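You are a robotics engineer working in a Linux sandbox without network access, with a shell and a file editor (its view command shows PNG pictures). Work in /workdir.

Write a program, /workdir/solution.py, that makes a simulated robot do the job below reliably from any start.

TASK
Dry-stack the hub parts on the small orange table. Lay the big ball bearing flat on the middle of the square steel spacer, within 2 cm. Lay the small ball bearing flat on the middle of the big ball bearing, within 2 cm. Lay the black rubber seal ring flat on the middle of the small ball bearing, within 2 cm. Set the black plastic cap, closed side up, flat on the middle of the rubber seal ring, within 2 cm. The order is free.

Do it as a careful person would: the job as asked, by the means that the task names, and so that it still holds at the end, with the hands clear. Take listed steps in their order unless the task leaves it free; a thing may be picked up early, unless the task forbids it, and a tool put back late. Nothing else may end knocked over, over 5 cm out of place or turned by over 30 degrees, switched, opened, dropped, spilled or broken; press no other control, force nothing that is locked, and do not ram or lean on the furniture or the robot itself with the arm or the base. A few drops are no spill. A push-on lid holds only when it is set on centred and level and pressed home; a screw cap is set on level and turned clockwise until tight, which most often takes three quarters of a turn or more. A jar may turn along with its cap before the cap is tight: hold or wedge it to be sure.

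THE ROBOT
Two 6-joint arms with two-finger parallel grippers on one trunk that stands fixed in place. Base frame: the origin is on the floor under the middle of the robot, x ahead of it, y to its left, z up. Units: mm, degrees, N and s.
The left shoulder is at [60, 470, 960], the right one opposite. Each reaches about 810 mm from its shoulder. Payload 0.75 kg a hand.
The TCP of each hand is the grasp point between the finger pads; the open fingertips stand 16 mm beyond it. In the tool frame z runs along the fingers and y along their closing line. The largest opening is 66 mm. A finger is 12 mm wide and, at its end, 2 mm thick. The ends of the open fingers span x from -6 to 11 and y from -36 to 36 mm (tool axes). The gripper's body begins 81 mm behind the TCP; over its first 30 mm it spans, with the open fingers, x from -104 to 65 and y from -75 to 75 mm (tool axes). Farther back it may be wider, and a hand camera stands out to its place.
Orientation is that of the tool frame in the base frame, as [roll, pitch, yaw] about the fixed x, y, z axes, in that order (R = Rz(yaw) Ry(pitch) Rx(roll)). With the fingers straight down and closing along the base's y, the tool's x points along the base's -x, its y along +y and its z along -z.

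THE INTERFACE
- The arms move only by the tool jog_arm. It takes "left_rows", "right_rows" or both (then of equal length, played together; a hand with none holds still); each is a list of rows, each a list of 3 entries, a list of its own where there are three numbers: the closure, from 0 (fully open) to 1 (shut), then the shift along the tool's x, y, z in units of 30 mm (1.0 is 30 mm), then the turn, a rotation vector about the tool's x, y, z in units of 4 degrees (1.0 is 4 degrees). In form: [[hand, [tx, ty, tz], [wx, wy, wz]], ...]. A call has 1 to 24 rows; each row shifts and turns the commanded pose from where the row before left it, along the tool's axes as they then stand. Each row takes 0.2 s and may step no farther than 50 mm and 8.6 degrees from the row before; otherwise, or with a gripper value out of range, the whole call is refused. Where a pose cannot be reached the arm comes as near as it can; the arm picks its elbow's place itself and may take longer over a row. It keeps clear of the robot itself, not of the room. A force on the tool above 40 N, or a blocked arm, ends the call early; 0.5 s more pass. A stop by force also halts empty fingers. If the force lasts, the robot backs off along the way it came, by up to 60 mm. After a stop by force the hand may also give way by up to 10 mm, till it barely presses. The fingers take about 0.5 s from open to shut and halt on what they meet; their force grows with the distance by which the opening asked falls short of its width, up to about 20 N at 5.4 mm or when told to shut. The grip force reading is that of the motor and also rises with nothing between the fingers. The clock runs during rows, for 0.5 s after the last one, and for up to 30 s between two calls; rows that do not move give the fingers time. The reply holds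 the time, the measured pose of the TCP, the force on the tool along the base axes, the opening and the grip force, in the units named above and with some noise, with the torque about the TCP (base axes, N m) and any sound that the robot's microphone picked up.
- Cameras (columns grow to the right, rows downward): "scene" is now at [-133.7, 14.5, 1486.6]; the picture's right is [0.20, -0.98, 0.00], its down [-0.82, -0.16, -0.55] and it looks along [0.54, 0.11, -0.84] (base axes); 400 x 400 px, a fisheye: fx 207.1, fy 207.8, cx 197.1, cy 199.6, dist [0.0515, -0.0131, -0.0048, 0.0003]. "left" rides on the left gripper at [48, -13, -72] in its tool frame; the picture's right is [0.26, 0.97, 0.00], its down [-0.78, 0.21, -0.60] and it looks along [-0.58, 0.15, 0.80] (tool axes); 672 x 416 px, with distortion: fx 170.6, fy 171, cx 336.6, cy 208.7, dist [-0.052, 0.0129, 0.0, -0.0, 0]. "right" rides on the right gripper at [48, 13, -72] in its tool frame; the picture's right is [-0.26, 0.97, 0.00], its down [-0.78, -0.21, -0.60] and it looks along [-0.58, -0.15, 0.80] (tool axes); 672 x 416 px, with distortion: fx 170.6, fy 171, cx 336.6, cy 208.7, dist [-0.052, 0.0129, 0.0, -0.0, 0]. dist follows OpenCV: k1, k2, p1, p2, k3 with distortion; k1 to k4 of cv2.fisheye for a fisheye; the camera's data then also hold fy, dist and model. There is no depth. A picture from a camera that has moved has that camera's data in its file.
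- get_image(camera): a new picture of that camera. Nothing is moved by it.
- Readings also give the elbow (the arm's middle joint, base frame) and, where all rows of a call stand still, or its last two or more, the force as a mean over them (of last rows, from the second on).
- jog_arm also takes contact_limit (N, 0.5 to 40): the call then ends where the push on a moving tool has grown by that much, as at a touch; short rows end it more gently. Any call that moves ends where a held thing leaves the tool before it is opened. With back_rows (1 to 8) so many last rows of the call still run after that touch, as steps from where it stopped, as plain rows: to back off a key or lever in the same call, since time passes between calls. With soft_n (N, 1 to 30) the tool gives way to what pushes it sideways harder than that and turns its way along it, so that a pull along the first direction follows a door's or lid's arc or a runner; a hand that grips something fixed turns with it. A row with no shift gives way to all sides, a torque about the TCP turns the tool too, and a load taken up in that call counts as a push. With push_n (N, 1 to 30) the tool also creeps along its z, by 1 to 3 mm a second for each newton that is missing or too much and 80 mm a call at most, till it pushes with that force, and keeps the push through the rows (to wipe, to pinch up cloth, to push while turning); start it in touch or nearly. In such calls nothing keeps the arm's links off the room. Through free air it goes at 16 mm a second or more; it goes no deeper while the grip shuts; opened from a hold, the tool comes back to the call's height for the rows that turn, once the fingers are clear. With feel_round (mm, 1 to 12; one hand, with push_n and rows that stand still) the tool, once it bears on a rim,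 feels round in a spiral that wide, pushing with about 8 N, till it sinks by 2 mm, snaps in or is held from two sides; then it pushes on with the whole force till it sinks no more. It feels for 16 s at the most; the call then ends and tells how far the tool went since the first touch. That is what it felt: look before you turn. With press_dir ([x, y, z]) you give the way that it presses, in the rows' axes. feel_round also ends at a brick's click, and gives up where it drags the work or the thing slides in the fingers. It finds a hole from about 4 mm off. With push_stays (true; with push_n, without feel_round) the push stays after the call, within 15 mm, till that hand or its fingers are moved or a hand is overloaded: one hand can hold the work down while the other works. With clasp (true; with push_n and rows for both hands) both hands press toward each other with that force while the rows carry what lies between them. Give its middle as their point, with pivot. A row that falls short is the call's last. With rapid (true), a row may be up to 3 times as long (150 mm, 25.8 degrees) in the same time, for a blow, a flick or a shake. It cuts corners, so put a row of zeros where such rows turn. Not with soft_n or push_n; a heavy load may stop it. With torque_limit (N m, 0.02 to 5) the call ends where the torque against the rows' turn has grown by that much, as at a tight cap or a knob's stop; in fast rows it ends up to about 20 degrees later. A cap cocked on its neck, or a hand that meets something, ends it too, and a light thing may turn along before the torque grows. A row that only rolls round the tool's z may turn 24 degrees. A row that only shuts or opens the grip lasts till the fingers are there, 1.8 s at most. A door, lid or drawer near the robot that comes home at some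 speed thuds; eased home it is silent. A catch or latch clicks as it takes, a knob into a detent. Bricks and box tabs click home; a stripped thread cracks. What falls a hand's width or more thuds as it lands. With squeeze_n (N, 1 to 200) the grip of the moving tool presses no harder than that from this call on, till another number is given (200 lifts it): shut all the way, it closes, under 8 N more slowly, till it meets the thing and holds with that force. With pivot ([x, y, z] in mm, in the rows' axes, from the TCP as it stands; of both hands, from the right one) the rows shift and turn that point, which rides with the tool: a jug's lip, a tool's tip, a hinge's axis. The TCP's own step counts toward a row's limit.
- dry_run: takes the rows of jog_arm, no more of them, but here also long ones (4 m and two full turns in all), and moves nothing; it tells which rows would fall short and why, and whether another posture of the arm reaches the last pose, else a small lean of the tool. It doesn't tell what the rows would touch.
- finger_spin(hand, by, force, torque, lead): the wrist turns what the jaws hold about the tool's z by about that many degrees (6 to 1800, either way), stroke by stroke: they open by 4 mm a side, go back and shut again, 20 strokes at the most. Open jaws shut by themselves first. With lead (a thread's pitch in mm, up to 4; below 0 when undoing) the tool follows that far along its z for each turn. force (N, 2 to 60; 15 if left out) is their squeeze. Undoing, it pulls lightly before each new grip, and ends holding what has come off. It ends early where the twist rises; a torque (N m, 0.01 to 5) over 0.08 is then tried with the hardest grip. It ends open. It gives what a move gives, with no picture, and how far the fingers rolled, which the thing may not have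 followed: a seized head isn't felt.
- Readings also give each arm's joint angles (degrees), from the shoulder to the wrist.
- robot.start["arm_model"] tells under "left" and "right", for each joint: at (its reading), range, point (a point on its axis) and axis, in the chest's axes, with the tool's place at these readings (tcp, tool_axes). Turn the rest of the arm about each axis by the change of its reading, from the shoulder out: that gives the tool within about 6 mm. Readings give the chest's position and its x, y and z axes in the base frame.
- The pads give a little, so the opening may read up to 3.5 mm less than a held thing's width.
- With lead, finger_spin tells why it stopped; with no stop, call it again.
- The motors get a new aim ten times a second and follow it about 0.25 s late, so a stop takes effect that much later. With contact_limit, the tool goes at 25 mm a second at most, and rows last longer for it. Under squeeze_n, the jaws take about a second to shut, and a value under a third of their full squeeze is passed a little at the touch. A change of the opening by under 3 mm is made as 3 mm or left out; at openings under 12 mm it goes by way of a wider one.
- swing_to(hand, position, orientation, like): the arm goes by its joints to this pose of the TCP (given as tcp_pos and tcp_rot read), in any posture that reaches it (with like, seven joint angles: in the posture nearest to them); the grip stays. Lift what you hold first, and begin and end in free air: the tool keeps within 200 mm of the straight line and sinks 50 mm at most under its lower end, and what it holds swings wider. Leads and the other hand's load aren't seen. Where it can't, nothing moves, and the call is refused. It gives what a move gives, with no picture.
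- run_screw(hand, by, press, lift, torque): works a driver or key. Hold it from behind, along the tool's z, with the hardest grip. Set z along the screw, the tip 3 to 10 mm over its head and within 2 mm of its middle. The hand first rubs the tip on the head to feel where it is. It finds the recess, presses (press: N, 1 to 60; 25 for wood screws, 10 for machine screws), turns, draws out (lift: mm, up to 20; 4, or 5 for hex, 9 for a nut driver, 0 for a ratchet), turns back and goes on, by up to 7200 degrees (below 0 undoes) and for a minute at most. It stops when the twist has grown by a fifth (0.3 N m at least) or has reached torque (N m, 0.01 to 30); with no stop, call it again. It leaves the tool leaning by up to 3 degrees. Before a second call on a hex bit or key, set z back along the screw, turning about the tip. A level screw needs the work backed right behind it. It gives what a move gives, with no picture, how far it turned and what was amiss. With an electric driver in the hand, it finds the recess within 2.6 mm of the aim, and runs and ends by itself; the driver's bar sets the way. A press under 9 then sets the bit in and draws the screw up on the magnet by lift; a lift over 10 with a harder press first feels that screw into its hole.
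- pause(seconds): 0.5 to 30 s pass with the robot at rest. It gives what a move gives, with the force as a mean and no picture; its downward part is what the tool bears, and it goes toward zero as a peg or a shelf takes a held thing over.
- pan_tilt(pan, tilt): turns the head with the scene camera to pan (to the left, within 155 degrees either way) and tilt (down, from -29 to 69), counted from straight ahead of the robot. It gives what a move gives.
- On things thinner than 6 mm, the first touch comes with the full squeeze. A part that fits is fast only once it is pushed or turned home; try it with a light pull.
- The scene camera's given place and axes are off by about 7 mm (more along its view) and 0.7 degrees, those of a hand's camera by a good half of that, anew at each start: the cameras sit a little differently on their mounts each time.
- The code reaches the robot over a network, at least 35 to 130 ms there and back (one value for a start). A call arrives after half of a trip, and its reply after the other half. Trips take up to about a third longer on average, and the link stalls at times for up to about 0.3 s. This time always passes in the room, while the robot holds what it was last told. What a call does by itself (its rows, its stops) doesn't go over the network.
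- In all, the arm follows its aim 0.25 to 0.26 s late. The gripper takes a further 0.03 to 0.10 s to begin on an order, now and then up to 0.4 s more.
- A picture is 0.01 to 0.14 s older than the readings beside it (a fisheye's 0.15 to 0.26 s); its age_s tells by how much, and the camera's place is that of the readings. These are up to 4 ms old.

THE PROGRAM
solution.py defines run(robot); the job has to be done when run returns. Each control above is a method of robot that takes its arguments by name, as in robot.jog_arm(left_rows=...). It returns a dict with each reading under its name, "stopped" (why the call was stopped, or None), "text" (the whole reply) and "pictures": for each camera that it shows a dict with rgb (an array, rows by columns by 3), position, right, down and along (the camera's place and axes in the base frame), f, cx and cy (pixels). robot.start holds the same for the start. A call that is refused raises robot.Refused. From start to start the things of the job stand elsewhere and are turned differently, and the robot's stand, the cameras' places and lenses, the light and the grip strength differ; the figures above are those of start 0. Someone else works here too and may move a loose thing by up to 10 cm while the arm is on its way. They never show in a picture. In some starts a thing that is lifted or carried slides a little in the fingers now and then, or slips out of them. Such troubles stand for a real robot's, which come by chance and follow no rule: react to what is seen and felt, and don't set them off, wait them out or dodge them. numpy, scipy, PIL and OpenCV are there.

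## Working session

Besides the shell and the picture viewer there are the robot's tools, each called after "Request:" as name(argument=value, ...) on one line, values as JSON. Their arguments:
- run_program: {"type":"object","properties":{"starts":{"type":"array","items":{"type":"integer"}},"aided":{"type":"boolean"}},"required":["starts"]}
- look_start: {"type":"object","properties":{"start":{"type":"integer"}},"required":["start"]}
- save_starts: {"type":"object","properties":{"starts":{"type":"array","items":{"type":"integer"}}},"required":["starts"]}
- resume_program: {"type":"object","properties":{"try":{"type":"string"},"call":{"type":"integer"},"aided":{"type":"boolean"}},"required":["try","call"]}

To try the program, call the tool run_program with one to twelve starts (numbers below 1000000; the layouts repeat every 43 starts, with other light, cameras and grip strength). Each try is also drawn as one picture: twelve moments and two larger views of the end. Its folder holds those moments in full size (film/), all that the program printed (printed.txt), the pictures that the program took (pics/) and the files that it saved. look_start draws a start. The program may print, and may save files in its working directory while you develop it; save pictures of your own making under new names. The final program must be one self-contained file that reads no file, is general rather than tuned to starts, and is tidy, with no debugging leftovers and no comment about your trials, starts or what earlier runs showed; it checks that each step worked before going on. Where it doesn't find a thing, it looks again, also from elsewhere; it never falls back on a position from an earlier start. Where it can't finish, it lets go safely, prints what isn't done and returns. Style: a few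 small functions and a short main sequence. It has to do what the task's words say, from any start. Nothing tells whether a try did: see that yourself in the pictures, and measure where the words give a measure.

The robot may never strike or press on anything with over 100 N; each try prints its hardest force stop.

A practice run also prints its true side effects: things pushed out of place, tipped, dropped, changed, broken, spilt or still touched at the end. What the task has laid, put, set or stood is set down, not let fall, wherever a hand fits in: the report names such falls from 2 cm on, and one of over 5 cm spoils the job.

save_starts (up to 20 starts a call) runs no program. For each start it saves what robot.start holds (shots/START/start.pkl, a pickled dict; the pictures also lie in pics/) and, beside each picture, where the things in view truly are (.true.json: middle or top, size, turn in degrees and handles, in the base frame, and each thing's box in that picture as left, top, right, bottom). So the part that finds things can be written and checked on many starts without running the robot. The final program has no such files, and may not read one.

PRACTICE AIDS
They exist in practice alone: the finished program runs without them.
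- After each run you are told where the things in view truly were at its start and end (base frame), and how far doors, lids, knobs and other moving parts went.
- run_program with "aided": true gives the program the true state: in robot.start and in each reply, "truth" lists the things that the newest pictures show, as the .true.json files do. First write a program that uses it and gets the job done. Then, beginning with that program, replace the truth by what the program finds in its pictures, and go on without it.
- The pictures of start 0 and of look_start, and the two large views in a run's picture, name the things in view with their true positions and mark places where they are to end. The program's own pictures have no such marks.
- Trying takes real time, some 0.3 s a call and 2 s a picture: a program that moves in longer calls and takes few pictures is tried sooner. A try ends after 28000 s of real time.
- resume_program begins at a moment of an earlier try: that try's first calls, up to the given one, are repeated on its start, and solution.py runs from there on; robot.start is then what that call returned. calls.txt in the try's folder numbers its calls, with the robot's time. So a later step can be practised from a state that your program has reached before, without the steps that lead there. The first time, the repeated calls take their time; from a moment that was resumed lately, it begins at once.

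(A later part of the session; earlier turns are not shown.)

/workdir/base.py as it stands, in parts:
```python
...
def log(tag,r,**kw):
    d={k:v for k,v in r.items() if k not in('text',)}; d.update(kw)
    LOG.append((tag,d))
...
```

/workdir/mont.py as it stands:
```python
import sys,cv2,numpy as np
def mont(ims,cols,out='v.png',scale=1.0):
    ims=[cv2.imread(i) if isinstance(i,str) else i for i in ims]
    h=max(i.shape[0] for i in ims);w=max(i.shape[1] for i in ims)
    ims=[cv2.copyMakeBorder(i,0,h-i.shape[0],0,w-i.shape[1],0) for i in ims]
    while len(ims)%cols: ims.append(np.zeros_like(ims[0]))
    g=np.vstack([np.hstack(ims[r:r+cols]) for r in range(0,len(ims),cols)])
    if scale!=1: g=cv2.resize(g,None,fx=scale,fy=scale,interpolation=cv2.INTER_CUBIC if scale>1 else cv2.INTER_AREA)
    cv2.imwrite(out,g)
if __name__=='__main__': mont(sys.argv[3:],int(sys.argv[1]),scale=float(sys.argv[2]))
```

Request:
run_program(starts=[0,2,7,13,15,18], aided=true)

```text
start 0: the program ran to its end; ended at 47 s after 44 calls; force stops 0; side effects: none; picture: runs/006_start0/film.png
truly, at the start (base frame, mm): ball bearing middle [303.0, 36.0, 993.0], turned -175.0 degrees; drilled spacer middle [418.0, 18.0, 993.0], turned -35.0 degrees; ball bearing middle [496.0, -121.0, 993.0], turned 168.0 degrees; oil seal middle [467.0, 195.0, 988.0], turned -7.0 degrees; gear oil can cap middle [531.0, 67.0, 993.0], turned 18.0 degrees; gearbox jack lever middle [217.0, -13.0, 855.0], turned to -0.0 degrees (shut 0.0, open 34.0); m-twelve nut middle [602.0, 50.0, 990.0], turned -45.0 degrees; gearbox table middle [495.0, 71.0, 848.0], slid to -0.0 (shut 0.0, open 90.0)
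truly, at the end (base frame, mm): ball bearing middle [303.0, 36.0, 993.0], turned -175.0 degrees; drilled spacer middle [418.0, 18.0, 993.0], turned -35.0 degrees; ball bearing middle [496.0, -121.0, 993.0], turned 168.0 degrees; oil seal middle [467.0, 195.0, 988.0], turned -7.0 degrees; gear oil can cap middle [531.0, 67.0, 993.0], turned 18.0 degrees
truly, parts that move: gearbox jack lever turns from 0 (shut) to 34 (open) degrees: -0 at the start, -0 to -0 on the way, -0 at the end; gearbox table slides from 0 (shut) to 90 (open) mm: -0 at the start, -0 to -0 on the way, -0 at the end; gearbox jack release valve turns from 0 (shut) to 90 (open) degrees: 0 at the start, 0 to 0 on the way, 0 at the end
  0.26 -0.06] 
go left 23.3 [ 467.  195. 1047.] err [-0.3  0.2  2.1] rot [-0.2  0.1  0.3] dq [-0.01 -0.13  7.39 -0.06 -7.36  0.15] d [ 0.01  2.32 -0.29  0.05  0.62  0.01] 
go left 25.1 [ 467.  195. 1085.] err [-0.2 -0.7 -0.6] rot [ 0.   0.2 -0.2] dq [ 0.03  0.31 -7.3  -0.09  6.99 -0.25] d [-0.02  0.08  1.19  0.14 -0.38  0.06] 
swing left 26.7 [ 531.   67. 1085.] err [ 0.3  2.7 -9.7] dq [  6.49  27.09 -41.06  -0.16   4.77   0.17] d [-0.26  0.12  1.24  0.16  0.04  0.05] 
go left 27.9 [ 531.   67. 1085.] err [ 1.  -1.1  0. ] rot [-0.2 -0.4  0. ] dq [ 0.26 -0.12 -1.24 -0.16 -0.04 -0.05] d [-0.08  2.37  1.37 -0.05 -0.26  0.1 ] 
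go left 29.7 [ 531.   67. 1047.] err [-0.8  0.6 -8.2] rot [ 0.5  1.  -0. ] dq [-0.05 -3.73 14.01  0.1  -9.87 -0.02] d [0.05 2.81 0.23 0.17 0.19 0.  ] 
go left 31.2 [ 531.   67. 1085.] err [ 1.  -0.6 -0.4] rot [0.1 0.3 0.1] dq [  0.08   3.28 -14.56  -0.29  10.18   0.04] d [-0.12  1.12 -0.7   0.05  0.8   0.07] 
swing left 33.1 [ 300.  423. 1200.] err [ 7.4 -2.7 -5.1] dq [-29.44 -55.39  48.95  -0.03  37.14  10.98] d [ 0.29  1.61 -0.4  -0.01 -0.19 -0.22] 
swing right 34.9 [ 418.   18. 1085.] err [ 0.3 -2.4 -9.1] dq [ 43.15  54.2  -48.78  -0.11 -32.9  -10.63] d [-0.15  0.81 -0.19 -0.02  1.19  0.26] 
go right 36.2 [ 418.   18. 1085.] err [ -1.    1.3 -11.7] rot [-1.1  0.9  0.2] dq [ 0.15 -0.81  0.19  0.02 -1.19 -0.26] d [-0.09  2.51  0.04  0.07  0.45  0.14] 
go right 37.7 [ 418.   18. 1047.] err [ 1.   0.3 -8. ] rot [-0.6  0.5 -0.1] dq [ -0.11  -4.88  14.35  -0.13 -10.87   0.06] d [ 0.1   2.87 -0.1   0.16  0.46 -0.03] 
go right 39.3 [ 418.   18. 1085.] err [  0.2   1.8 -11. ] rot [-0.9  0.9  0.2] dq [  0.05   3.46 -15.04   0.04  10.79  -0.09] d [-0.08  0.54  0.66  0.12 -0.06  0.08] 
swing right 40.4 [ 496. -121. 1085.] err [  3.5   4.1 -26. ] dq [-15.07 -11.92  17.63  -0.22  -1.91   0.07] d [ 0.05  2.74 -0.15  0.16  0.11 -0.19] 
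go right 41.7 [ 496. -121. 1085.] err [ 1.1  0.  -2.2] rot [-0.1 -0.1 -0.1] dq [-0.05 -2.74  0.15 -0.16 -0.11  0.19] d [ 0.04  2.75  0.16  0.06  0.09 -0.09] 
go right 43.4 [ 496. -121. 1047.] err [-0.9 -0.7  2.5] rot [ 0.1 -0.1 -0.1] dq [ 0.03 -1.9  10.06  0.12 -8.16 -0.06] d [-0.04  2.41  0.13 -0.24  0.36  0.18] 
go right 45.0 [ 496. -121. 1085.] err [-0.5  0.1 -1.7] rot [-0.1  0.2 -0.2] dq [ -0.01   2.12 -10.38   0.04   8.36  -0.09] d [ 0.09  0.21  0.97 -0.22 -0.22  0.36] 
swing right 46.7 [ 300. -423. 1200.] err [ 6.5  2.4 -5.3] dq [-27.67 -43.43  30.48   0.1   34.75  10.83] d [ 0.26  1.42 -0.18 -0.01 -0.22 -0.35]

start 2: the program ran to its end; ended at 47 s after 44 calls; force stops 0; side effects: none; picture: runs/006_start2/film.png
truly, at the start (base frame, mm): ball bearing middle [381.0, 56.0, 993.0], turned 6.0 degrees; drilled spacer middle [509.0, -47.0, 993.0], turned -8.0 degrees; ball bearing middle [410.0, -109.0, 993.0], turned 149.0 degrees; oil seal middle [379.0, -7.0, 988.0], turned -176.0 degrees; gear oil can cap middle [562.0, -129.0, 993.0], turned -140.0 degrees; gearbox jack lever middle [294.0, 88.0, 855.0], turned to -0.0 degrees (shut 0.0, open 34.0); m-twelve nut middle [613.0, -140.0, 990.0], turned -90.0 degrees; gearbox table middle [550.0, -50.0, 848.0], slid to -0.0 (shut 0.0, open 90.0)
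truly, at the end (base frame, mm): ball bearing middle [381.0, 56.0, 993.0], turned 6.0 degrees; drilled spacer middle [509.0, -47.0, 993.0], turned -8.0 degrees; ball bearing middle [410.0, -109.0, 993.0], turned 149.0 degrees; oil seal middle [379.0, -7.0, 988.0], turned -176.0 degrees; gear oil can cap middle [562.0, -129.0, 993.0], turned -140.0 degrees
truly, parts that move: gearbox jack lever turns from 0 (shut) to 34 (open) degrees: -0 at the start, -0 to -0 on the way, -0 at the end; gearbox table slides from 0 (shut) to 90 (open) mm: -0 at the start, -0 to -0 on the way, -0 at the end; gearbox jack release valve turns from 0 (shut) to 90 (open) degrees: 0 at the start, 0 to 0 on the way, 0 at the end
.  -47. 1085.] err [ 1.1  1.5 -8.1] rot [-0.4  0.6  0.1] dq [ 0.1  -0.7  -0.24 -0.01 -0.86  0.01] d [-0.2   2.58  0.66  0.12  0.36 -0.03] 
go right 26.0 [ 509.  -47. 1047.] err [  0.    0.2 -10. ] rot [-1.   0.8  0. ] dq [  0.    -4.73  14.62  -0.11 -10.58   0.03] d [ 0.04  3.13 -0.74  0.    0.87  0.  ] 
go right 27.6 [ 509.  -47. 1085.] err [  0.3   1.1 -11.5] rot [-0.8  1.1  0.1] dq [ -0.07   3.01 -14.44   0.2   10.12  -0.04] d [ 0.12  0.36  0.98  0.01 -0.13  0.05] 
swing right 29.2 [ 410. -109. 1085.] err [  4.7   1.9 -19.6] dq [  2.61 -25.95  38.37  -0.21  -5.72   0.05] d [-0.25  2.24 -0.02  0.06 -0.02  0.11] 
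go right 30.4 [ 410. -109. 1085.] err [-1.5 -1.2  4.3] rot [ 0.4 -0.4  0. ] dq [ 0.25 -2.24  0.02 -0.06  0.02 -0.11] d [-0.17  2.1   0.26  0.04 -0.08  0.22] 
go right 32.4 [ 410. -109. 1047.] err [1.5 1.  0.1] rot [ 0.2 -0.3 -0. ] dq [-0.03  0.38  7.41  0.01 -7.19 -0.02] d [ 0.04  0.2  -0.09 -0.1   0.28  0.09] 
go right 33.9 [ 410. -109. 1085.] err [ 0.1  0.  -0.8] rot [-0.1 -0.1 -0. ] dq [ 0.01  0.27 -7.75  0.1   7.87 -0.02] d [ 0.    0.17  1.05 -0.16 -0.33  0.13] 
swing right 35.2 [ 379.   -7. 1085.] err [ 0.2 -2.  -9.1] dq [  9.51  15.08 -23.67   0.11   8.59  -0.05] d [-0.19  0.03  1.46  0.16 -0.39 -0.16] 
go right 36.4 [ 379.   -7. 1085.] err [-0.8  0.6 -3. ] rot [-0.3  0.2  0.1] dq [ 0.19 -0.03 -1.46 -0.16  0.39  0.16] d [-0.08  1.93  1.13  0.05 -0.22 -0.11] 
go right 38.2 [ 379.   -7. 1047.] err [ 1.3  0.2 -2. ] rot [-0.2  0.2 -0.1] dq [-0.11 -2.21 10.57  0.02 -8.76 -0.04] d [ 0.02  2.77 -0.49  0.06  0.69  0.1 ] 
go right 39.8 [ 379.   -7. 1085.] err [ 0.1 -0.2 -0.8] rot [-0.1 -0.   0. ] dq [  0.13   1.55 -10.28  -0.1    8.43   0.03] d [-0.12  0.18  1.2  -0.02 -0.26 -0.06] 
swing right 41.0 [ 562. -129. 1085.] err [ -2.2  -0.2 -10.5] dq [-21.25   8.66 -13.51   0.08  -1.25   0.04] d [ 0.12 -0.18  1.98 -0.06 -0.41 -0.07] 
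go right 42.2 [ 562. -129. 1085.] err [ 0.   0.6 -1.3] rot [-0.1  0.3 -0. ] dq [-0.12  0.18 -1.98  0.06  0.41  0.07] d [ 0.12  0.65  0.47 -0.05  0.27 -0.01] 
go right 44.0 [ 562. -129. 1047.] err [ 0.7  0.6 -1.4] rot [-0.1  0.3 -0.1] dq [ -0.03  -4.16  14.74  -0.04 -10.87  -0.1 ] d [ 0.04  3.18 -1.13 -0.    1.13  0.38] 
go right 45.6 [ 562. -129. 1085.] err [-0.5 -0.2 -0.2] rot [-0.  -0.1  0.2] dq [ -0.01   3.15 -13.27  -0.01   9.83  -0.17] d [ 0.01  0.05  1.58 -0.04 -0.43  0.12] 
swing right 47.4 [ 300. -423. 1200.] err [ 6.9  1.9 -4.7] dq [-23.12 -52.82  45.21   0.02  35.7   11.26] d [ 0.07  1.45 -0.34  0.08 -0.21 -0.2 ]

start 7: the program ran to its end; ended at 41 s after 38 calls; force stops 0; side effects: none; picture: runs/006_start7/film.png
truly, at the start (base frame, mm): ball bearing middle [343.0, 83.0, 993.0], turned 14.0 degrees; drilled spacer middle [588.0, 27.0, 993.0], turned 87.0 degrees; ball bearing middle [425.0, -102.0, 993.0], turned -120.0 degrees; oil seal middle [571.0, 142.0, 988.0], turned -131.0 degrees; gear oil can cap middle [596.0, -78.0, 993.0], turned -120.0 degrees; gearbox jack lever middle [244.0, 138.0, 855.0], turned to -0.0 degrees (shut 0.0, open 34.0); gearbox table middle [500.0, 0.0, 848.0], slid to -0.0 (shut 0.0, open 90.0); m-twelve nut middle [683.0, -90.0, 990.0], turned -90.0 degrees
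truly, at the end (base frame, mm): ball bearing middle [343.0, 83.0, 993.0], turned 14.0 degrees; drilled spacer middle [546.0, 70.0, 993.0], turned 88.0 degrees; ball bearing middle [425.0, -102.0, 993.0], turned -120.0 degrees; oil seal middle [571.0, 142.0, 989.0], turned -131.0 degrees; gear oil can cap middle [596.0, -78.0, 993.0], turned -120.0 degrees; gearbox jack lever middle [244.0, 138.0, 855.0], turned to -0.0 degrees (shut 0.0, open 34.0)
truly, parts that move: gearbox jack lever turns from 0 (shut) to 34 (open) degrees: -0 at the start, -0 to -0 on the way, -0 at the end; gearbox table slides from 0 (shut) to 90 (open) mm: -0 at the start, -0 to -0 on the way, -0 at the end; gearbox jack release valve turns from 0 (shut) to 90 (open) degrees: 0 at the start, 0 to 0 on the way, 0 at the end
  2.33  0.06  0.19  0.06 -0.1 ] 
go left 18.3 [ 343.   83. 1047.] err [ 0.4 -1.   1.4] rot [-0.3 -0.4 -0. ] dq [ 0.06  0.53  7.12 -0.05 -7.05  0.14] d [-0.05  0.16 -0.06  0.03  0.36 -0.07] 
go left 19.8 [ 343.   83. 1085.] err [ 0.   1.1 -3. ] rot [0.1 0.4 0. ] dq [-0.07  0.22 -7.42  0.11  7.7  -0.04] d [-0.08  0.17  0.75  0.19 -0.03 -0.24] 
swing left 21.4 [ 571.  142. 1085.] err [-1.6 -1.4 -8.9] dq [-20.91  28.87 -44.59  -0.35   9.42   0.19] d [ 0.23  0.34  0.79 -0.12  0.07 -0.13] 
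go left 22.6 [ 571.  142. 1085.] err [ 1.4 -1.  -2.9] rot [0.1 0.1 0.1] dq [-0.23 -0.34 -0.79  0.12 -0.07  0.13] d [0.18 3.04 0.21 0.03 0.41 0.03] 
go left 24.3 [ 571.  142. 1047.] err [ 0.3 -0.3 -1.9] rot [-0.   0.1  0. ] dq [ -0.03  -4.26  14.52   0.06 -10.36  -0.12] d [0.04 2.92 0.02 0.14 0.34 0.02] 
go left 25.8 [ 571.  142. 1085.] err [ 0.6  0.4 -3.8] rot [0.5 0.4 0.1] dq [  0.01   3.6  -14.23  -0.06  10.53  -0.05] d [-0.03  0.74 -0.12 -0.02  0.52  0.02] 
swing left 27.6 [ 300.  423. 1200.] err [ 7.5 -2.1 -5.6] dq [-21.62 -53.97  46.8    0.21  34.57  11.06] d [ 0.1   1.42 -0.13  0.06 -0.49 -0.08] 
swing right 29.2 [ 425. -102. 1085.] err [-1.5 -3.4 -7.9] dq [ 34.05  31.69 -14.21  -0.26 -40.66 -11.  ] d [-0.07  0.3   0.66 -0.2   0.74  0.29] 
go right 30.4 [ 425. -102. 1085.] err [ 0.7  1.8 -6.1] rot [-0.2  0.4  0.1] dq [ 0.07 -0.3  -0.66  0.2  -0.74 -0.29] d [-0.19  2.34  0.97  0.03 -0.01  0.08] 
go right 32.1 [ 425. -102. 1047.] err [-0.7 -1.5 -7.1] rot [-0.8  0.7 -0.2] dq [ 0.   -1.15  7.92 -0.23 -7.17  0.12] d [-0.03  2.5  -0.15  0.04  0.33  0.03] 
go right 33.6 [ 425. -102. 1085.] err [ 0.9  0.1 -7.6] rot [-0.8  0.6 -0. ] dq [ 0.01  0.19 -8.65  0.16  7.36 -0.18] d [-0.03  0.22  1.03 -0.22 -0.13  0.1 ] 
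swing right 35.0 [ 596.  -78. 1085.] err [ -3.4   1.1 -14.1] dq [ -9.06  23.52 -33.58   0.18 -10.94   0.01] d [ 0.23  0.36  1.19  0.06  0.55 -0.09] 
go right 36.2 [ 596.  -78. 1085.] err [ 0.7  0.3 -2.7] rot [-0.1  0.2  0.1] dq [-0.23 -0.36 -1.19 -0.06 -0.55  0.09] d [ 0.09  2.67  0.88  0.23  0.28 -0.19] 
go right 37.9 [ 596.  -78. 1047.] err [-0.3  0.2 -7.5] rot [-0.5  0.9  0.1] dq [  0.06  -3.63  13.57  -0.17 -10.14   0.13] d [-0.17  3.15 -0.41  0.23  0.77 -0.23] 
go right 39.4 [ 596.  -78. 1085.] err [ 0.4 -0.1 -4.4] rot [-0.2  0.3  0. ] dq [  0.01   2.69 -13.33  -0.14   9.64   0.1 ] d [-0.09  0.13  1.36  0.21 -0.35 -0.24] 
swing right 41.3 [ 300. -423. 1200.] err [ 7.1  2.2 -5. ] dq [-25.06 -57.35  47.24  -0.03  51.71  11.14] d [ 0.19  1.54 -0.36 -0.01 -0.16 -0.22]

start 13: the program ran to its end; ended at 44 s after 44 calls; force stops 0; side effects: none; picture: runs/006_start13/film.png
truly, at the start (base frame, mm): ball bearing middle [583.0, -24.0, 993.0], turned -9.0 degrees; drilled spacer middle [457.0, 83.0, 993.0], turned 55.0 degrees; ball bearing middle [630.0, 72.0, 993.0], turned -27.0 degrees; oil seal middle [445.0, -92.0, 988.0], turned -60.0 degrees; gear oil can cap middle [416.0, 176.0, 993.0], turned -46.0 degrees; m-twelve nut middle [363.0, 140.0, 990.0], turned 90.0 degrees; gearbox table middle [450.0, 50.0, 848.0], slid to -0.0 (shut 0.0, open 90.0)
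truly, at the end (base frame, mm): ball bearing middle [583.0, -24.0, 993.0], turned -9.0 degrees; drilled spacer middle [457.0, 83.0, 993.0], turned 55.0 degrees; ball bearing middle [630.0, 72.0, 993.0], turned -27.0 degrees; oil seal middle [445.0, -92.0, 988.0], turned -60.0 degrees; gear oil can cap middle [416.0, 176.0, 993.0], turned -46.0 degrees; m-twelve nut middle [363.0, 140.0, 990.0], turned 90.0 degrees
truly, parts that move: gearbox table slides from 0 (shut) to 90 (open) mm: -0 at the start, -0 to -0 on the way, -0 at the end; gearbox jack lever turns from 0 (shut) to 34 (open) degrees: -0 at the start, -0 to -0 on the way, -0 at the end
 
go left 22.5 [ 416.  176. 1047.] err [-0.5  0.6 -0.4] rot [-0.1 -0.2  0.1] dq [-0.06  0.92  7.12  0.15 -7.54 -0.15] d [ 0.08 -0.07  0.37 -0.15  0.06  0.08] 
go left 23.9 [ 416.  176. 1085.] err [-0.2  0.2 -1.8] rot [ 0.1  0.  -0. ] dq [-0.04  0.21 -7.67  0.15  7.65 -0.15] d [ 0.05  0.    1.34 -0.17 -0.34  0.03] 
swing left 25.5 [ 300.  423. 1200.] err [ 5.7 -2.4 -9.6] dq [-28.52 -20.99  -2.76   0.11  45.65  11.05] d [ 0.32  1.49  0.68 -0.04 -0.22 -0.31] 
swing right 27.4 [ 457.   83. 1085.] err [ -0.1  -1.8 -14.1] dq [ 42.93  56.54 -46.17  -0.14 -58.47 -11.35] d [-0.07  0.19  1.54 -0.06  0.07  0.29] 
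go right 28.6 [ 457.   83. 1085.] err [ 1.   1.2 -7.2] rot [-0.4  0.3  0. ] dq [ 0.07 -0.19 -1.54  0.06 -0.07 -0.29] d [-0.21  2.38  0.8  -0.03  0.18  0.12] 
go right 29.9 [ 457.   83. 1047.] err [  0.8   0.4 -11.9] rot [-1.3  0.8 -0.1] dq [ 0.04 -3.33 12.28 -0.13 -9.45  0.08] d [-0.11  3.44 -1.26 -0.    1.33 -0.06] 
go right 31.6 [ 457.   83. 1085.] err [  0.1   0.6 -13.8] rot [-0.9  0.6  0. ] dq [ -0.01   1.51 -11.71   0.2    8.7   -0.09] d [ 0.04 -0.31  2.58 -0.29 -1.18  0.17] 
swing right 32.6 [ 583.  -24. 1085.] err [ -0.2   0.6 -13.2] dq [-13.91   1.65  -4.74   0.09   0.99  -0.03] d [-0.01  0.49  1.    0.22 -0.08 -0.02] 
go right 33.7 [ 583.  -24. 1085.] err [-2.  -0.8 14.9] rot [ 0.4 -0.6 -0. ] dq [ 0.01 -0.49 -1.   -0.22  0.08  0.02] d [ 0.06  3.38 -1.17 -0.1   1.29  0.12] 
go right 35.5 [ 583.  -24. 1047.] err [-2.3 -1.4 -2.9] rot [ 0.3 -0.1  0.1] dq [ -0.1   -3.54  16.55   0.16 -12.3   -0.12] d [ 0.13  1.98  1.89  0.03 -0.96  0.06] 
go right 37.1 [ 583.  -24. 1085.] err [  1.5   0.9 -17.2] rot [-0.8  0.9  0.1] dq [  0.02   4.48 -16.3   -0.28  12.12   0.1 ] d [-0.11  0.05  1.81 -0.02 -0.6  -0.24] 
swing right 38.4 [ 445.  -92. 1085.] err [  6.1   4.1 -22.4] dq [  4.05 -21.76  24.8   -0.03  21.76   0.14] d [-0.14  2.6  -0.27 -0.01 -0.43  0.04] 
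go right 39.6 [ 445.  -92. 1085.] err [-0.9  0.5  4.2] rot [ 0.1 -0.3  0.1] dq [ 0.14 -2.6   0.27  0.01  0.43 -0.04] d [-0.06  2.22  0.48 -0.16  0.13  0.07] 
go right 41.2 [ 445.  -92. 1047.] err [0.4 0.3 2.6] rot [-0.3  0.1 -0. ] dq [-0.14 -0.97  9.57  0.11 -8.3  -0.04] d [ 0.17  2.64 -0.42 -0.16  0.73  0.07] 
go right 42.6 [ 445.  -92. 1085.] err [ 0.8  0.9 -2.6] rot [ 0.  -0.1  0.1] dq [-0.03  0.72 -7.88  0.11  6.85 -0.04] d [ 0.1   0.02  1.59 -0.17 -0.55 -0.04] 
swing right 44.1 [ 300. -423. 1200.] err [ 7.   2.3 -4.7] dq [-33.43 -38.27  21.87   0.07  38.5   11.15] d [ 0.19  1.3  -0.2   0.02 -0.49  0.  ]

start 15: the program ran to its end; ended at 33 s after 32 calls; force stops 0; side effects: none; picture: runs/006_start15/film.png
truly, at the start (base frame, mm): ball bearing middle [376.0, 52.0, 993.0], turned -2.0 degrees; drilled spacer middle [622.0, 23.0, 993.0], turned -27.0 degrees; ball bearing middle [412.0, -66.0, 993.0], turned 168.0 degrees; oil seal middle [527.0, 105.0, 988.0], turned -135.0 degrees; gear oil can cap middle [526.0, -95.0, 993.0], turned -66.0 degrees; gearbox jack lever middle [244.0, 138.0, 855.0], turned to -0.0 degrees (shut 0.0, open 34.0); gearbox table middle [500.0, 0.0, 848.0], slid to -0.0 (shut 0.0, open 90.0)
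truly, at the end (base frame, mm): ball bearing middle [376.0, 52.0, 993.0], turned -2.0 degrees; drilled spacer middle [622.0, 23.0, 993.0], turned -27.0 degrees; ball bearing middle [412.0, -66.0, 993.0], turned 168.0 degrees; oil seal middle [527.0, 105.0, 988.0], turned -135.0 degrees; gear oil can cap middle [526.0, -95.0, 993.0], turned -66.0 degrees; gearbox jack lever middle [244.0, 138.0, 855.0], turned to -0.0 degrees (shut 0.0, open 34.0)
truly, parts that move: gearbox jack lever turns from 0 (shut) to 34 (open) degrees: -0 at the start, -0 to -0 on the way, -0 at the end; gearbox table slides from 0 (shut) to 90 (open) mm: -0 at the start, -0 to -0 on the way, -0 at the end; gearbox jack release valve turns from 0 (shut) to 90 (open) degrees: 0 at the start, 0 to 0 on the way, 0 at the end
.23  0.91 -0.15  0.35  0.12] 
go left 11.2 [ 376.   52. 1047.] err [-0.7  0.6 -7.9] rot [0.6 0.5 0. ] dq [-0.12 -1.16  8.17  0.35 -7.61  0.08] d [ 0.18  2.37  0.18 -0.21  0.03 -0.1 ] 
go left 12.7 [ 376.   52. 1085.] err [-0.3 -0.6 -8.6] rot [0.9 0.8 0.2] dq [-0.03  0.37 -9.16  0.01  7.99 -0.04] d [ 0.13  0.25  1.07 -0.14 -0.04  0.34] 
swing left 14.0 [ 527.  105. 1085.] err [ -0.9   0.1 -10.2] dq [-14.96  18.49 -31.81  -0.    10.12  -0.26] d [ 0.07  0.33  1.08 -0.07 -0.01  0.17] 
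go left 15.2 [ 527.  105. 1085.] err [ 0.6 -0.3 -3. ] rot [-0.1  0.3  0.1] dq [-0.07 -0.33 -1.08  0.07  0.01 -0.17] d [ 0.04  2.4   1.32  0.06 -0.26  0.25] 
go left 16.8 [ 527.  105. 1047.] err [ 0.  -0.9 -4.2] rot [ 0.4  0.6 -0.2] dq [  0.1   -4.31  14.66  -0.26 -10.55  -0.09] d [-0.09  3.05 -0.68  0.01  0.74  0.07] 
go left 18.3 [ 527.  105. 1085.] err [ 2.5 -0.7 -1.7] rot [0.2 0.4 0.2] dq [ -0.05   3.46 -14.34  -0.06  10.18   0.14] d [-0.    1.82 -1.84  0.05  1.56 -0.06] 
swing left 20.1 [ 300.  423. 1200.] err [ 6.8 -2.1 -4.6] dq [-26.83 -55.36  50.95  -0.06  28.02  10.99] d [ 0.22  1.34 -0.25 -0.07 -0.36 -0.11] 
swing right 21.6 [ 412.  -66. 1085.] err [-0.9 -3.3 -8.6] dq [ 37.75  36.12 -20.86  -0.18 -38.55 -11.06] d [-0.13  0.16  1.04 -0.08  0.29  0.49] 
go right 22.8 [ 412.  -66. 1085.] err [-0.7  2.4 -2.1] rot [-0.   0.3  0.1] dq [ 0.13 -0.16 -1.04  0.08 -0.29 -0.49] d [-0.04  2.22  0.4  -0.03  0.48  0.26] 
go right 24.6 [ 412.  -66. 1047.] err [ 1.4 -1.7 -7.4] rot [-0.8  0.6  0.1] dq [-0.16 -1.42  9.16 -0.17 -7.94 -0.06] d [-0.1   2.62 -0.36  0.25  0.6  -0.22] 
go right 26.1 [ 412.  -66. 1085.] err [ 0.1 -0.4 -9.6] rot [-1.1  0.7  0.2] dq [ 0.25  0.4  -9.1  -0.05  7.7   0.41] d [-0.11  0.16  0.99  0.04 -0.14 -0.37] 
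swing right 27.3 [ 526.  -95. 1085.] err [-0.6  0.5 -9.7] dq [-10.11  14.74 -25.34   0.11   5.3    0.22] d [ 0.03  0.58  0.51  0.12  0.2  -0.05] 
go right 28.5 [ 526.  -95. 1085.] err [1.9 0.5 2.6] rot [ 0.6 -0.7 -0.3] dq [-0.03 -0.58 -0.51 -0.12 -0.2   0.05] d [-0.08  2.16  1.09  0.09 -0.32  0.05] 
go right 30.1 [ 526.  -95. 1047.] err [-2.1 -0.4 -8.7] rot [-0.4  0.9 -0.1] dq [ 0.03 -3.4  13.74  0.13 -9.44 -0.28] d [-0.06  2.29  0.87  0.   -0.42  0.09] 
go right 31.6 [ 526.  -95. 1085.] err [-0.2  0.2 -3.4] rot [-0.2  0.5 -0.2] dq [ -0.03   3.62 -15.29  -0.2   10.67  -0.17] d [-0.04  0.25  0.99  0.22  0.01  0.3 ] 
swing right 33.4 [ 300. -423. 1200.] err [ 6.8  1.7 -4.5] dq [-27.77 -52.92  45.58  -0.05  32.84  10.78] d [ 0.1   1.45 -0.39 -0.03 -0.15 -0.21]

start 18: the program ran to its end; ended at 45 s after 44 calls; force stops 0; side effects: none; picture: runs/006_start18/film.png
truly, at the start (base frame, mm): ball bearing middle [376.0, 127.0, 993.0], turned -105.0 degrees; drilled spacer middle [350.0, -21.0, 993.0], turned 158.0 degrees; ball bearing middle [401.0, -102.0, 993.0], turned 9.0 degrees; oil seal middle [612.0, 117.0, 988.0], turned 40.0 degrees; gear oil can cap middle [561.0, 6.0, 993.0], turned 139.0 degrees; gearbox jack lever middle [244.0, 138.0, 855.0], turned to -0.0 degrees (shut 0.0, open 34.0); gearbox table middle [500.0, 0.0, 848.0], slid to -0.0 (shut 0.0, open 90.0); m-twelve nut middle [667.0, -90.0, 990.0], turned -90.0 degrees
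truly, at the end (base frame, mm): ball bearing middle [376.0, 127.0, 993.0], turned -105.0 degrees; drilled spacer middle [350.0, -21.0, 993.0], turned 158.0 degrees; ball bearing middle [401.0, -102.0, 993.0], turned 9.0 degrees; oil seal middle [612.0, 117.0, 988.0], turned 40.0 degrees; gear oil can cap middle [561.0, 6.0, 993.0], turned 139.0 degrees; gearbox jack lever middle [244.0, 138.0, 855.0], turned to -0.0 degrees (shut 0.0, open 34.0)
truly, parts that move: gearbox jack lever turns from 0 (shut) to 34 (open) degrees: -0 at the start, -0 to -0 on the way, -0 at the end; gearbox table slides from 0 (shut) to 90 (open) mm: -0 at the start, -0 to -0 on the way, -0 at the end; gearbox jack release valve turns from 0 (shut) to 90 (open) degrees: 0 at the start, 0 to 0 on the way, 0 at the end
  2.93  0.38 -0.3   0.66 -0.01] 
go left 23.3 [ 612.  117. 1047.] err [-0.2  0.2 -3.2] rot [ 0.   0.2 -0.3] dq [ -0.03  -3.99  13.7    0.09 -10.51  -0.14] d [-0.02  2.54  0.46  0.09  0.08 -0.24] 
go left 24.8 [ 612.  117. 1085.] err [-0.3  0.3 -6.9] rot [ 0.5  0.4 -0.3] dq [  0.09   3.29 -13.89  -0.34  10.4    0.41] d [-0.22 -0.17  2.02  0.23 -0.69 -0.49] 
swing left 25.7 [ 561.    6. 1085.] err [  0.1   2.2 -12.5] dq [10.22  2.78 -2.91 -0.03 -7.47  0.41] d [-0.07  0.55  0.52 -0.3   0.84  0.1 ] 
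go left 26.9 [ 561.    6. 1085.] err [-0.2 -0.6  2. ] rot [-0.2 -0.3  0.2] dq [ 0.07 -0.55 -0.52  0.3  -0.84 -0.1 ] d [-0.05  2.33  1.77 -0.33 -0.2   0.2 ] 
go left 28.6 [ 561.    6. 1047.] err [ 0.3  0.  -5.2] rot [0.5 0.6 0.1] dq [-0.13 -2.9  12.9   0.32 -9.6  -0.32] d [ 0.17  3.03 -0.23 -0.23  0.61  0.22] 
go left 30.0 [ 561.    6. 1085.] err [ 0.1 -1.3 -1. ] rot [ 0.2  0.3 -0.2] dq [  0.     2.49 -12.59   0.06   9.3   -0.18] d [0.   0.8  0.07 0.03 0.55 0.  ] 
swing left 32.0 [ 300.  423. 1200.] err [ 6.7 -2.7 -4.7] dq [-31.76 -59.66  49.8   -0.16  56.56  11.21] d [ 0.41  1.47 -0.35 -0.14 -0.17 -0.06] 
swing right 33.6 [ 350.  -21. 1085.] err [-0.3 -3.8 -7.7] dq [ 45.92  35.35 -20.04  -0.14 -38.92 -11.38] d [-0.19 -0.03  1.22 -0.02  0.11  0.05] 
go right 34.8 [ 350.  -21. 1085.] err [ 0.2  1.1 -1.7] rot [0.  0.2 0.1] dq [ 0.19  0.03 -1.22  0.02 -0.11 -0.05] d [-0.24  0.43  0.58  0.19  0.35  0.  ] 
go right 36.5 [ 350.  -21. 1047.] err [ -0.2  -0.6 -11.1] rot [-1.2  0.7  0.1] dq [ 0.04 -1.24  8.91 -0.24 -7.78  0.14] d [-0.13  2.63 -0.09  0.15  0.44 -0.28] 
go right 37.9 [ 350.  -21. 1085.] err [-0.9 -0.7 -2.8] rot [-0.3  0.2 -0.2] dq [ 0.    0.14 -9.3   0.05  7.77  0.13] d [ 0.05  0.11  1.13 -0.25 -0.34  0.11] 
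swing right 39.0 [ 401. -102. 1085.] err [  2.    4.2 -21.1] dq [-10.05  -7.56  10.86   0.12  -3.69  -0.33] d [ 0.19  2.54 -0.28 -0.09  0.44  0.  ] 
go right 40.1 [ 401. -102. 1085.] err [-0.2 -1.  -1.5] rot [0.1 0.1 0.1] dq [-0.19 -2.54  0.28  0.09 -0.44 -0.  ] d [ 0.03  2.16  0.36 -0.04  0.03 -0.07] 
go right 41.8 [ 401. -102. 1047.] err [-0.5  0.2  0.9] rot [-0.1 -0.1  0.2] dq [ 0.12 -0.13  7.17 -0.16 -7.04  0.17] d [-0.15  2.18  0.07  0.13  0.3  -0.1 ] 
go right 43.2 [ 401. -102. 1085.] err [-0.2  0.1  0.6] rot [ 0.1 -0.1  0.1] dq [-0.08  0.4  -7.67  0.05  7.27  0.11] d [ 0.07  0.06  0.99 -0.03 -0.36 -0.16] 
swing right 44.9 [ 300. -423. 1200.] err [ 7.   2.3 -5.5] dq [-36.11 -29.21   8.84  -0.04  42.47  11.2 ] d [ 0.14  1.47 -0.19  0.1  -0.28 -0.22]
```

```bash
cd /workdir; python3 - <<'E'
import pickle,cv2,numpy as np
from mont import mont
ims=[]
for s in (0,2,7,13,15,18):
    L=pickle.load(open(f'runs/006_start{s}/log.pkl','rb'))
    im=[r for t,r in L if t=='scene'][0]['pictures']['scene']['rgb'][...,::-1]
    ims.append(im[150:260,135:275])
mont(ims,3,scale=4.5)
E
```

```text
(no output)
```

View /workdir/v.png

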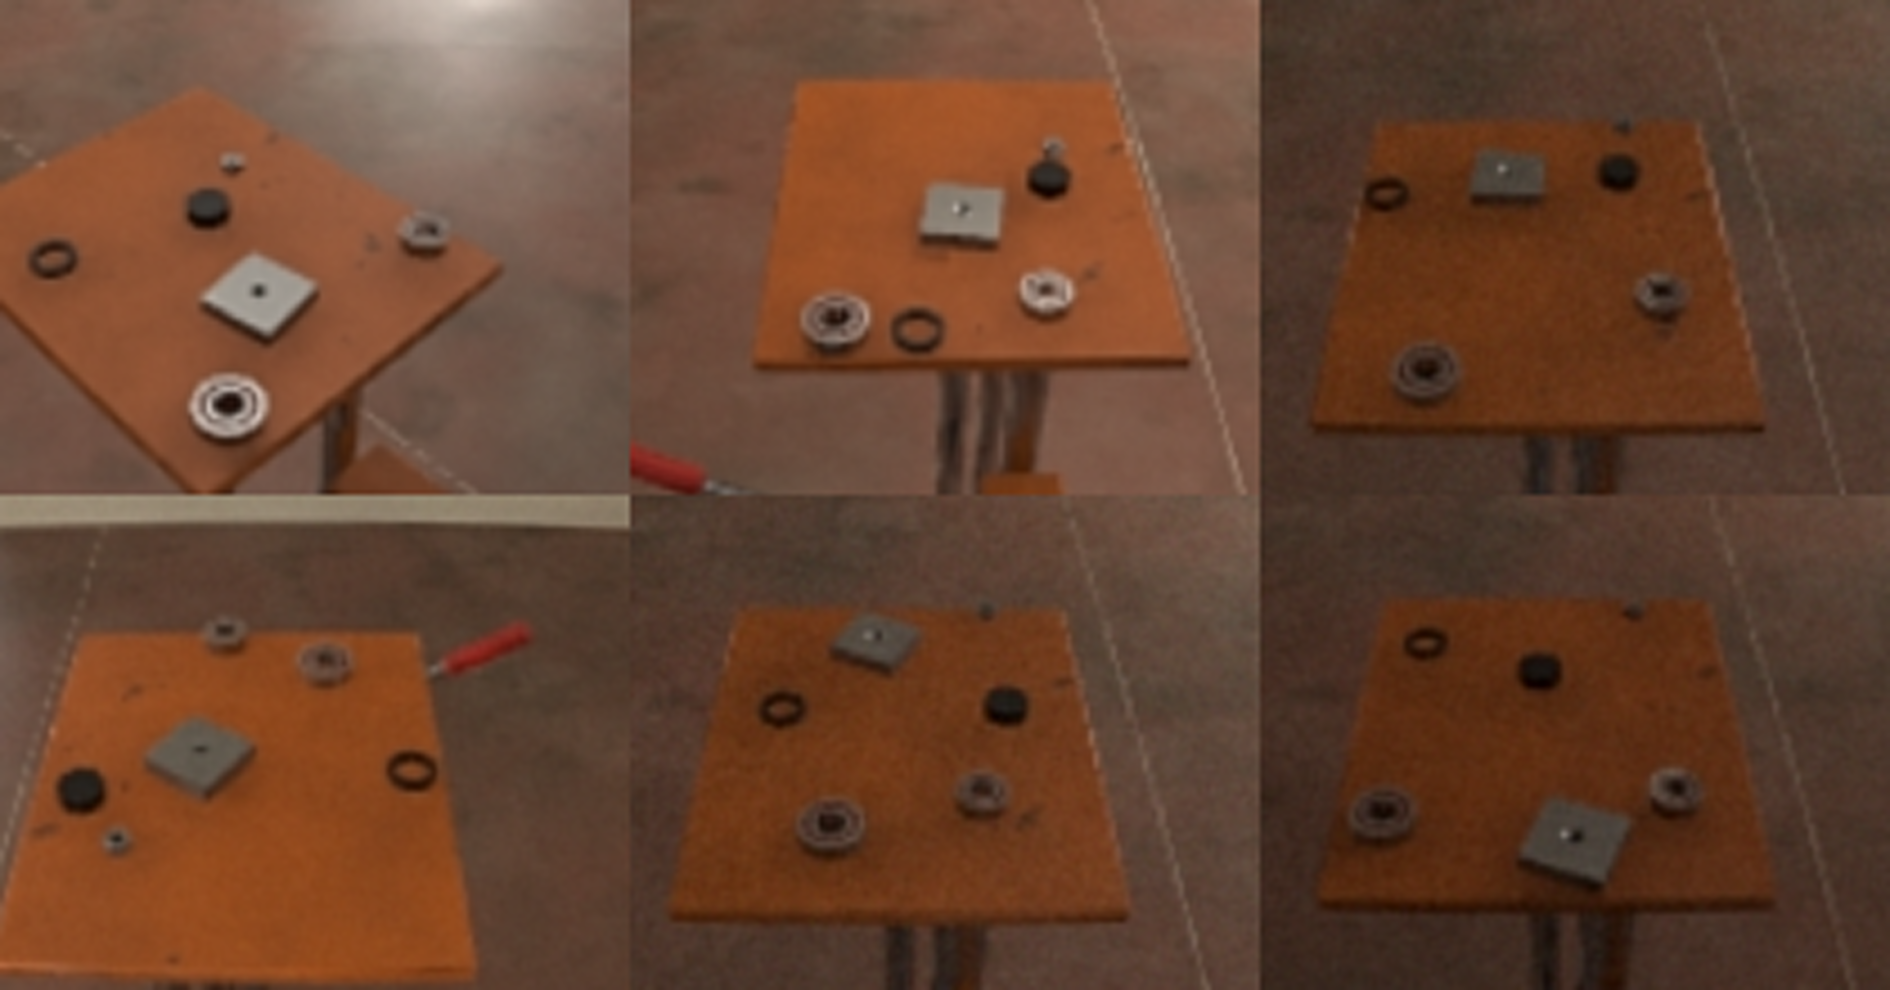

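```bash
cd /workdir; python3 - <<'E'
import pickle,cv2,numpy as np
from mont import mont
ims=[]
for s in (2,7,13,18):
    L=pickle.load(open(f'runs/006_start{s}/log.pkl','rb'))
    for n in ('big','small','seal','cap'):
      for k in ('hover ','low '):
        r=[r for t,r in L if t==k+n][0]
        im=r['pictures'][r['hand']]['rgb'][...,::-1]
        ims.append(im[20:250,216:456][::-1,::-1])
mont(ims,8,out='v2.png',scale=1)
E
```

```text
(no output)
```

View /workdir/v2.png

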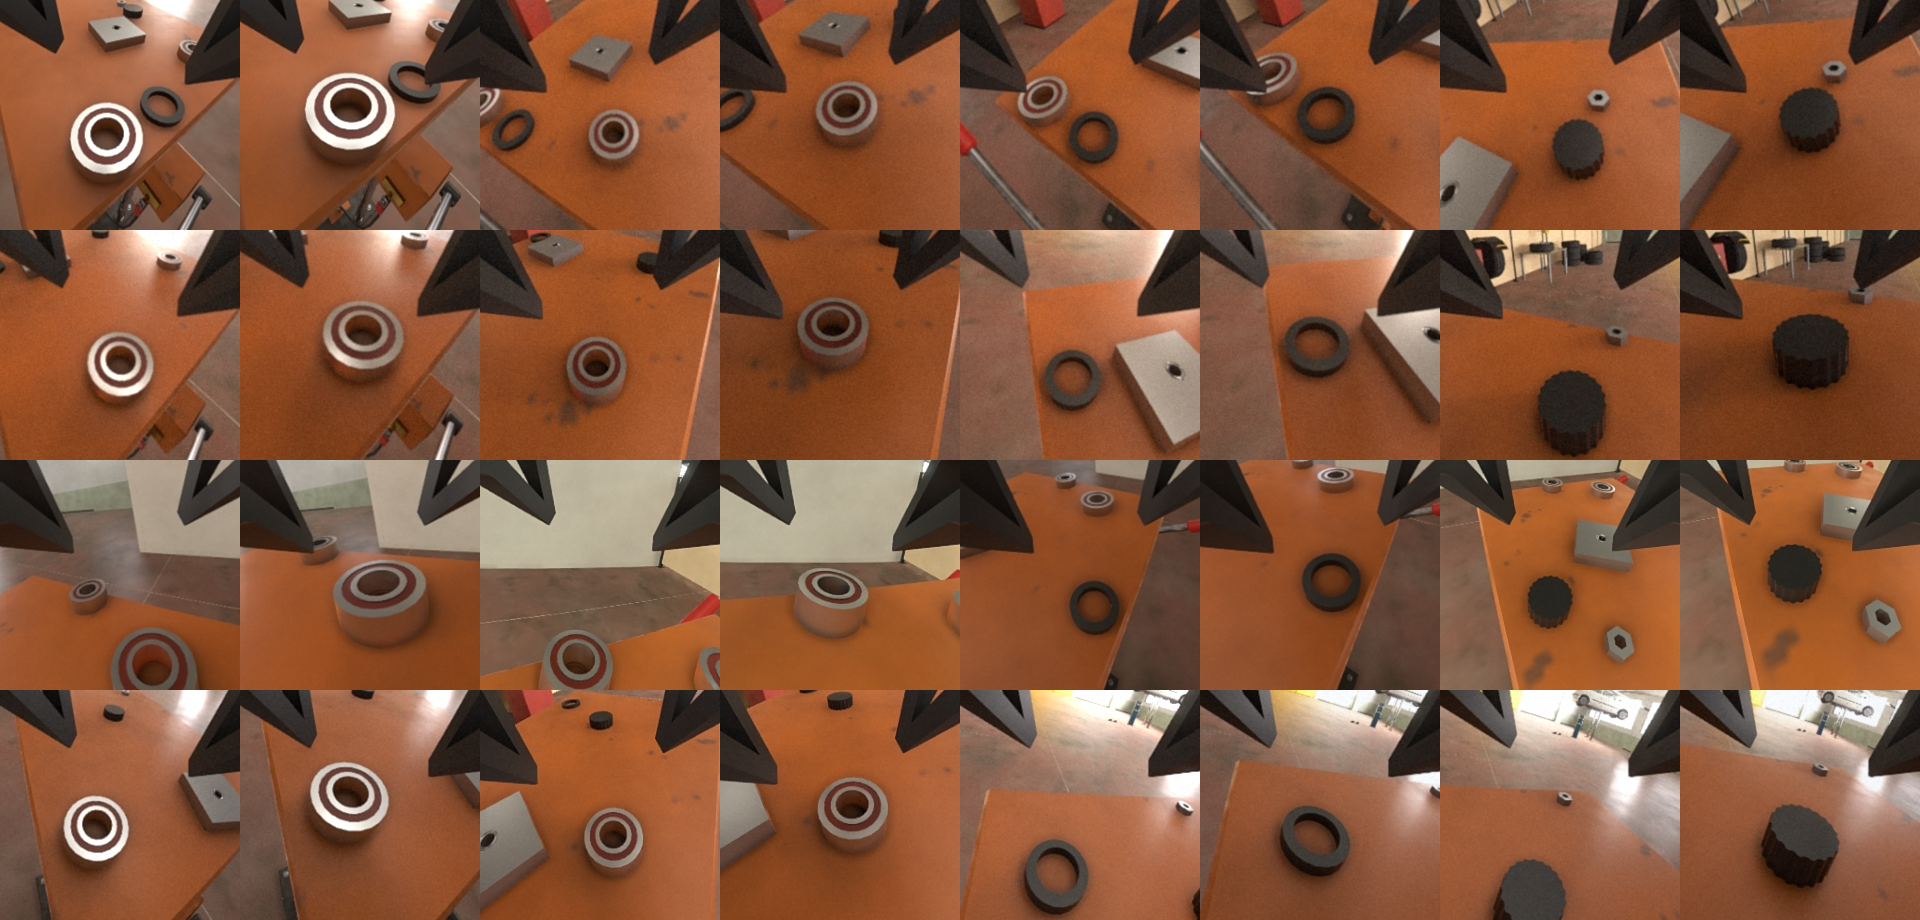

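```bash
cd /workdir; cat > t1.py <<'E'
import pickle,cv2,numpy as np
from mont import mont
ims=[]
for h,x0 in (('left',240),('right',252)):
  for s in (0,5,9,13):
    im=pickle.load(open(f'shots/{s}/start.pkl','rb'))['pictures'][h]['rgb'][...,::-1]
    im=(255*(im/255.)**.6).astype('uint8')
    ims.append(im[140:235,x0:x0+180])
mont(ims,2,scale=5)
E
python3 t1.py
```

```text
(no output)
```

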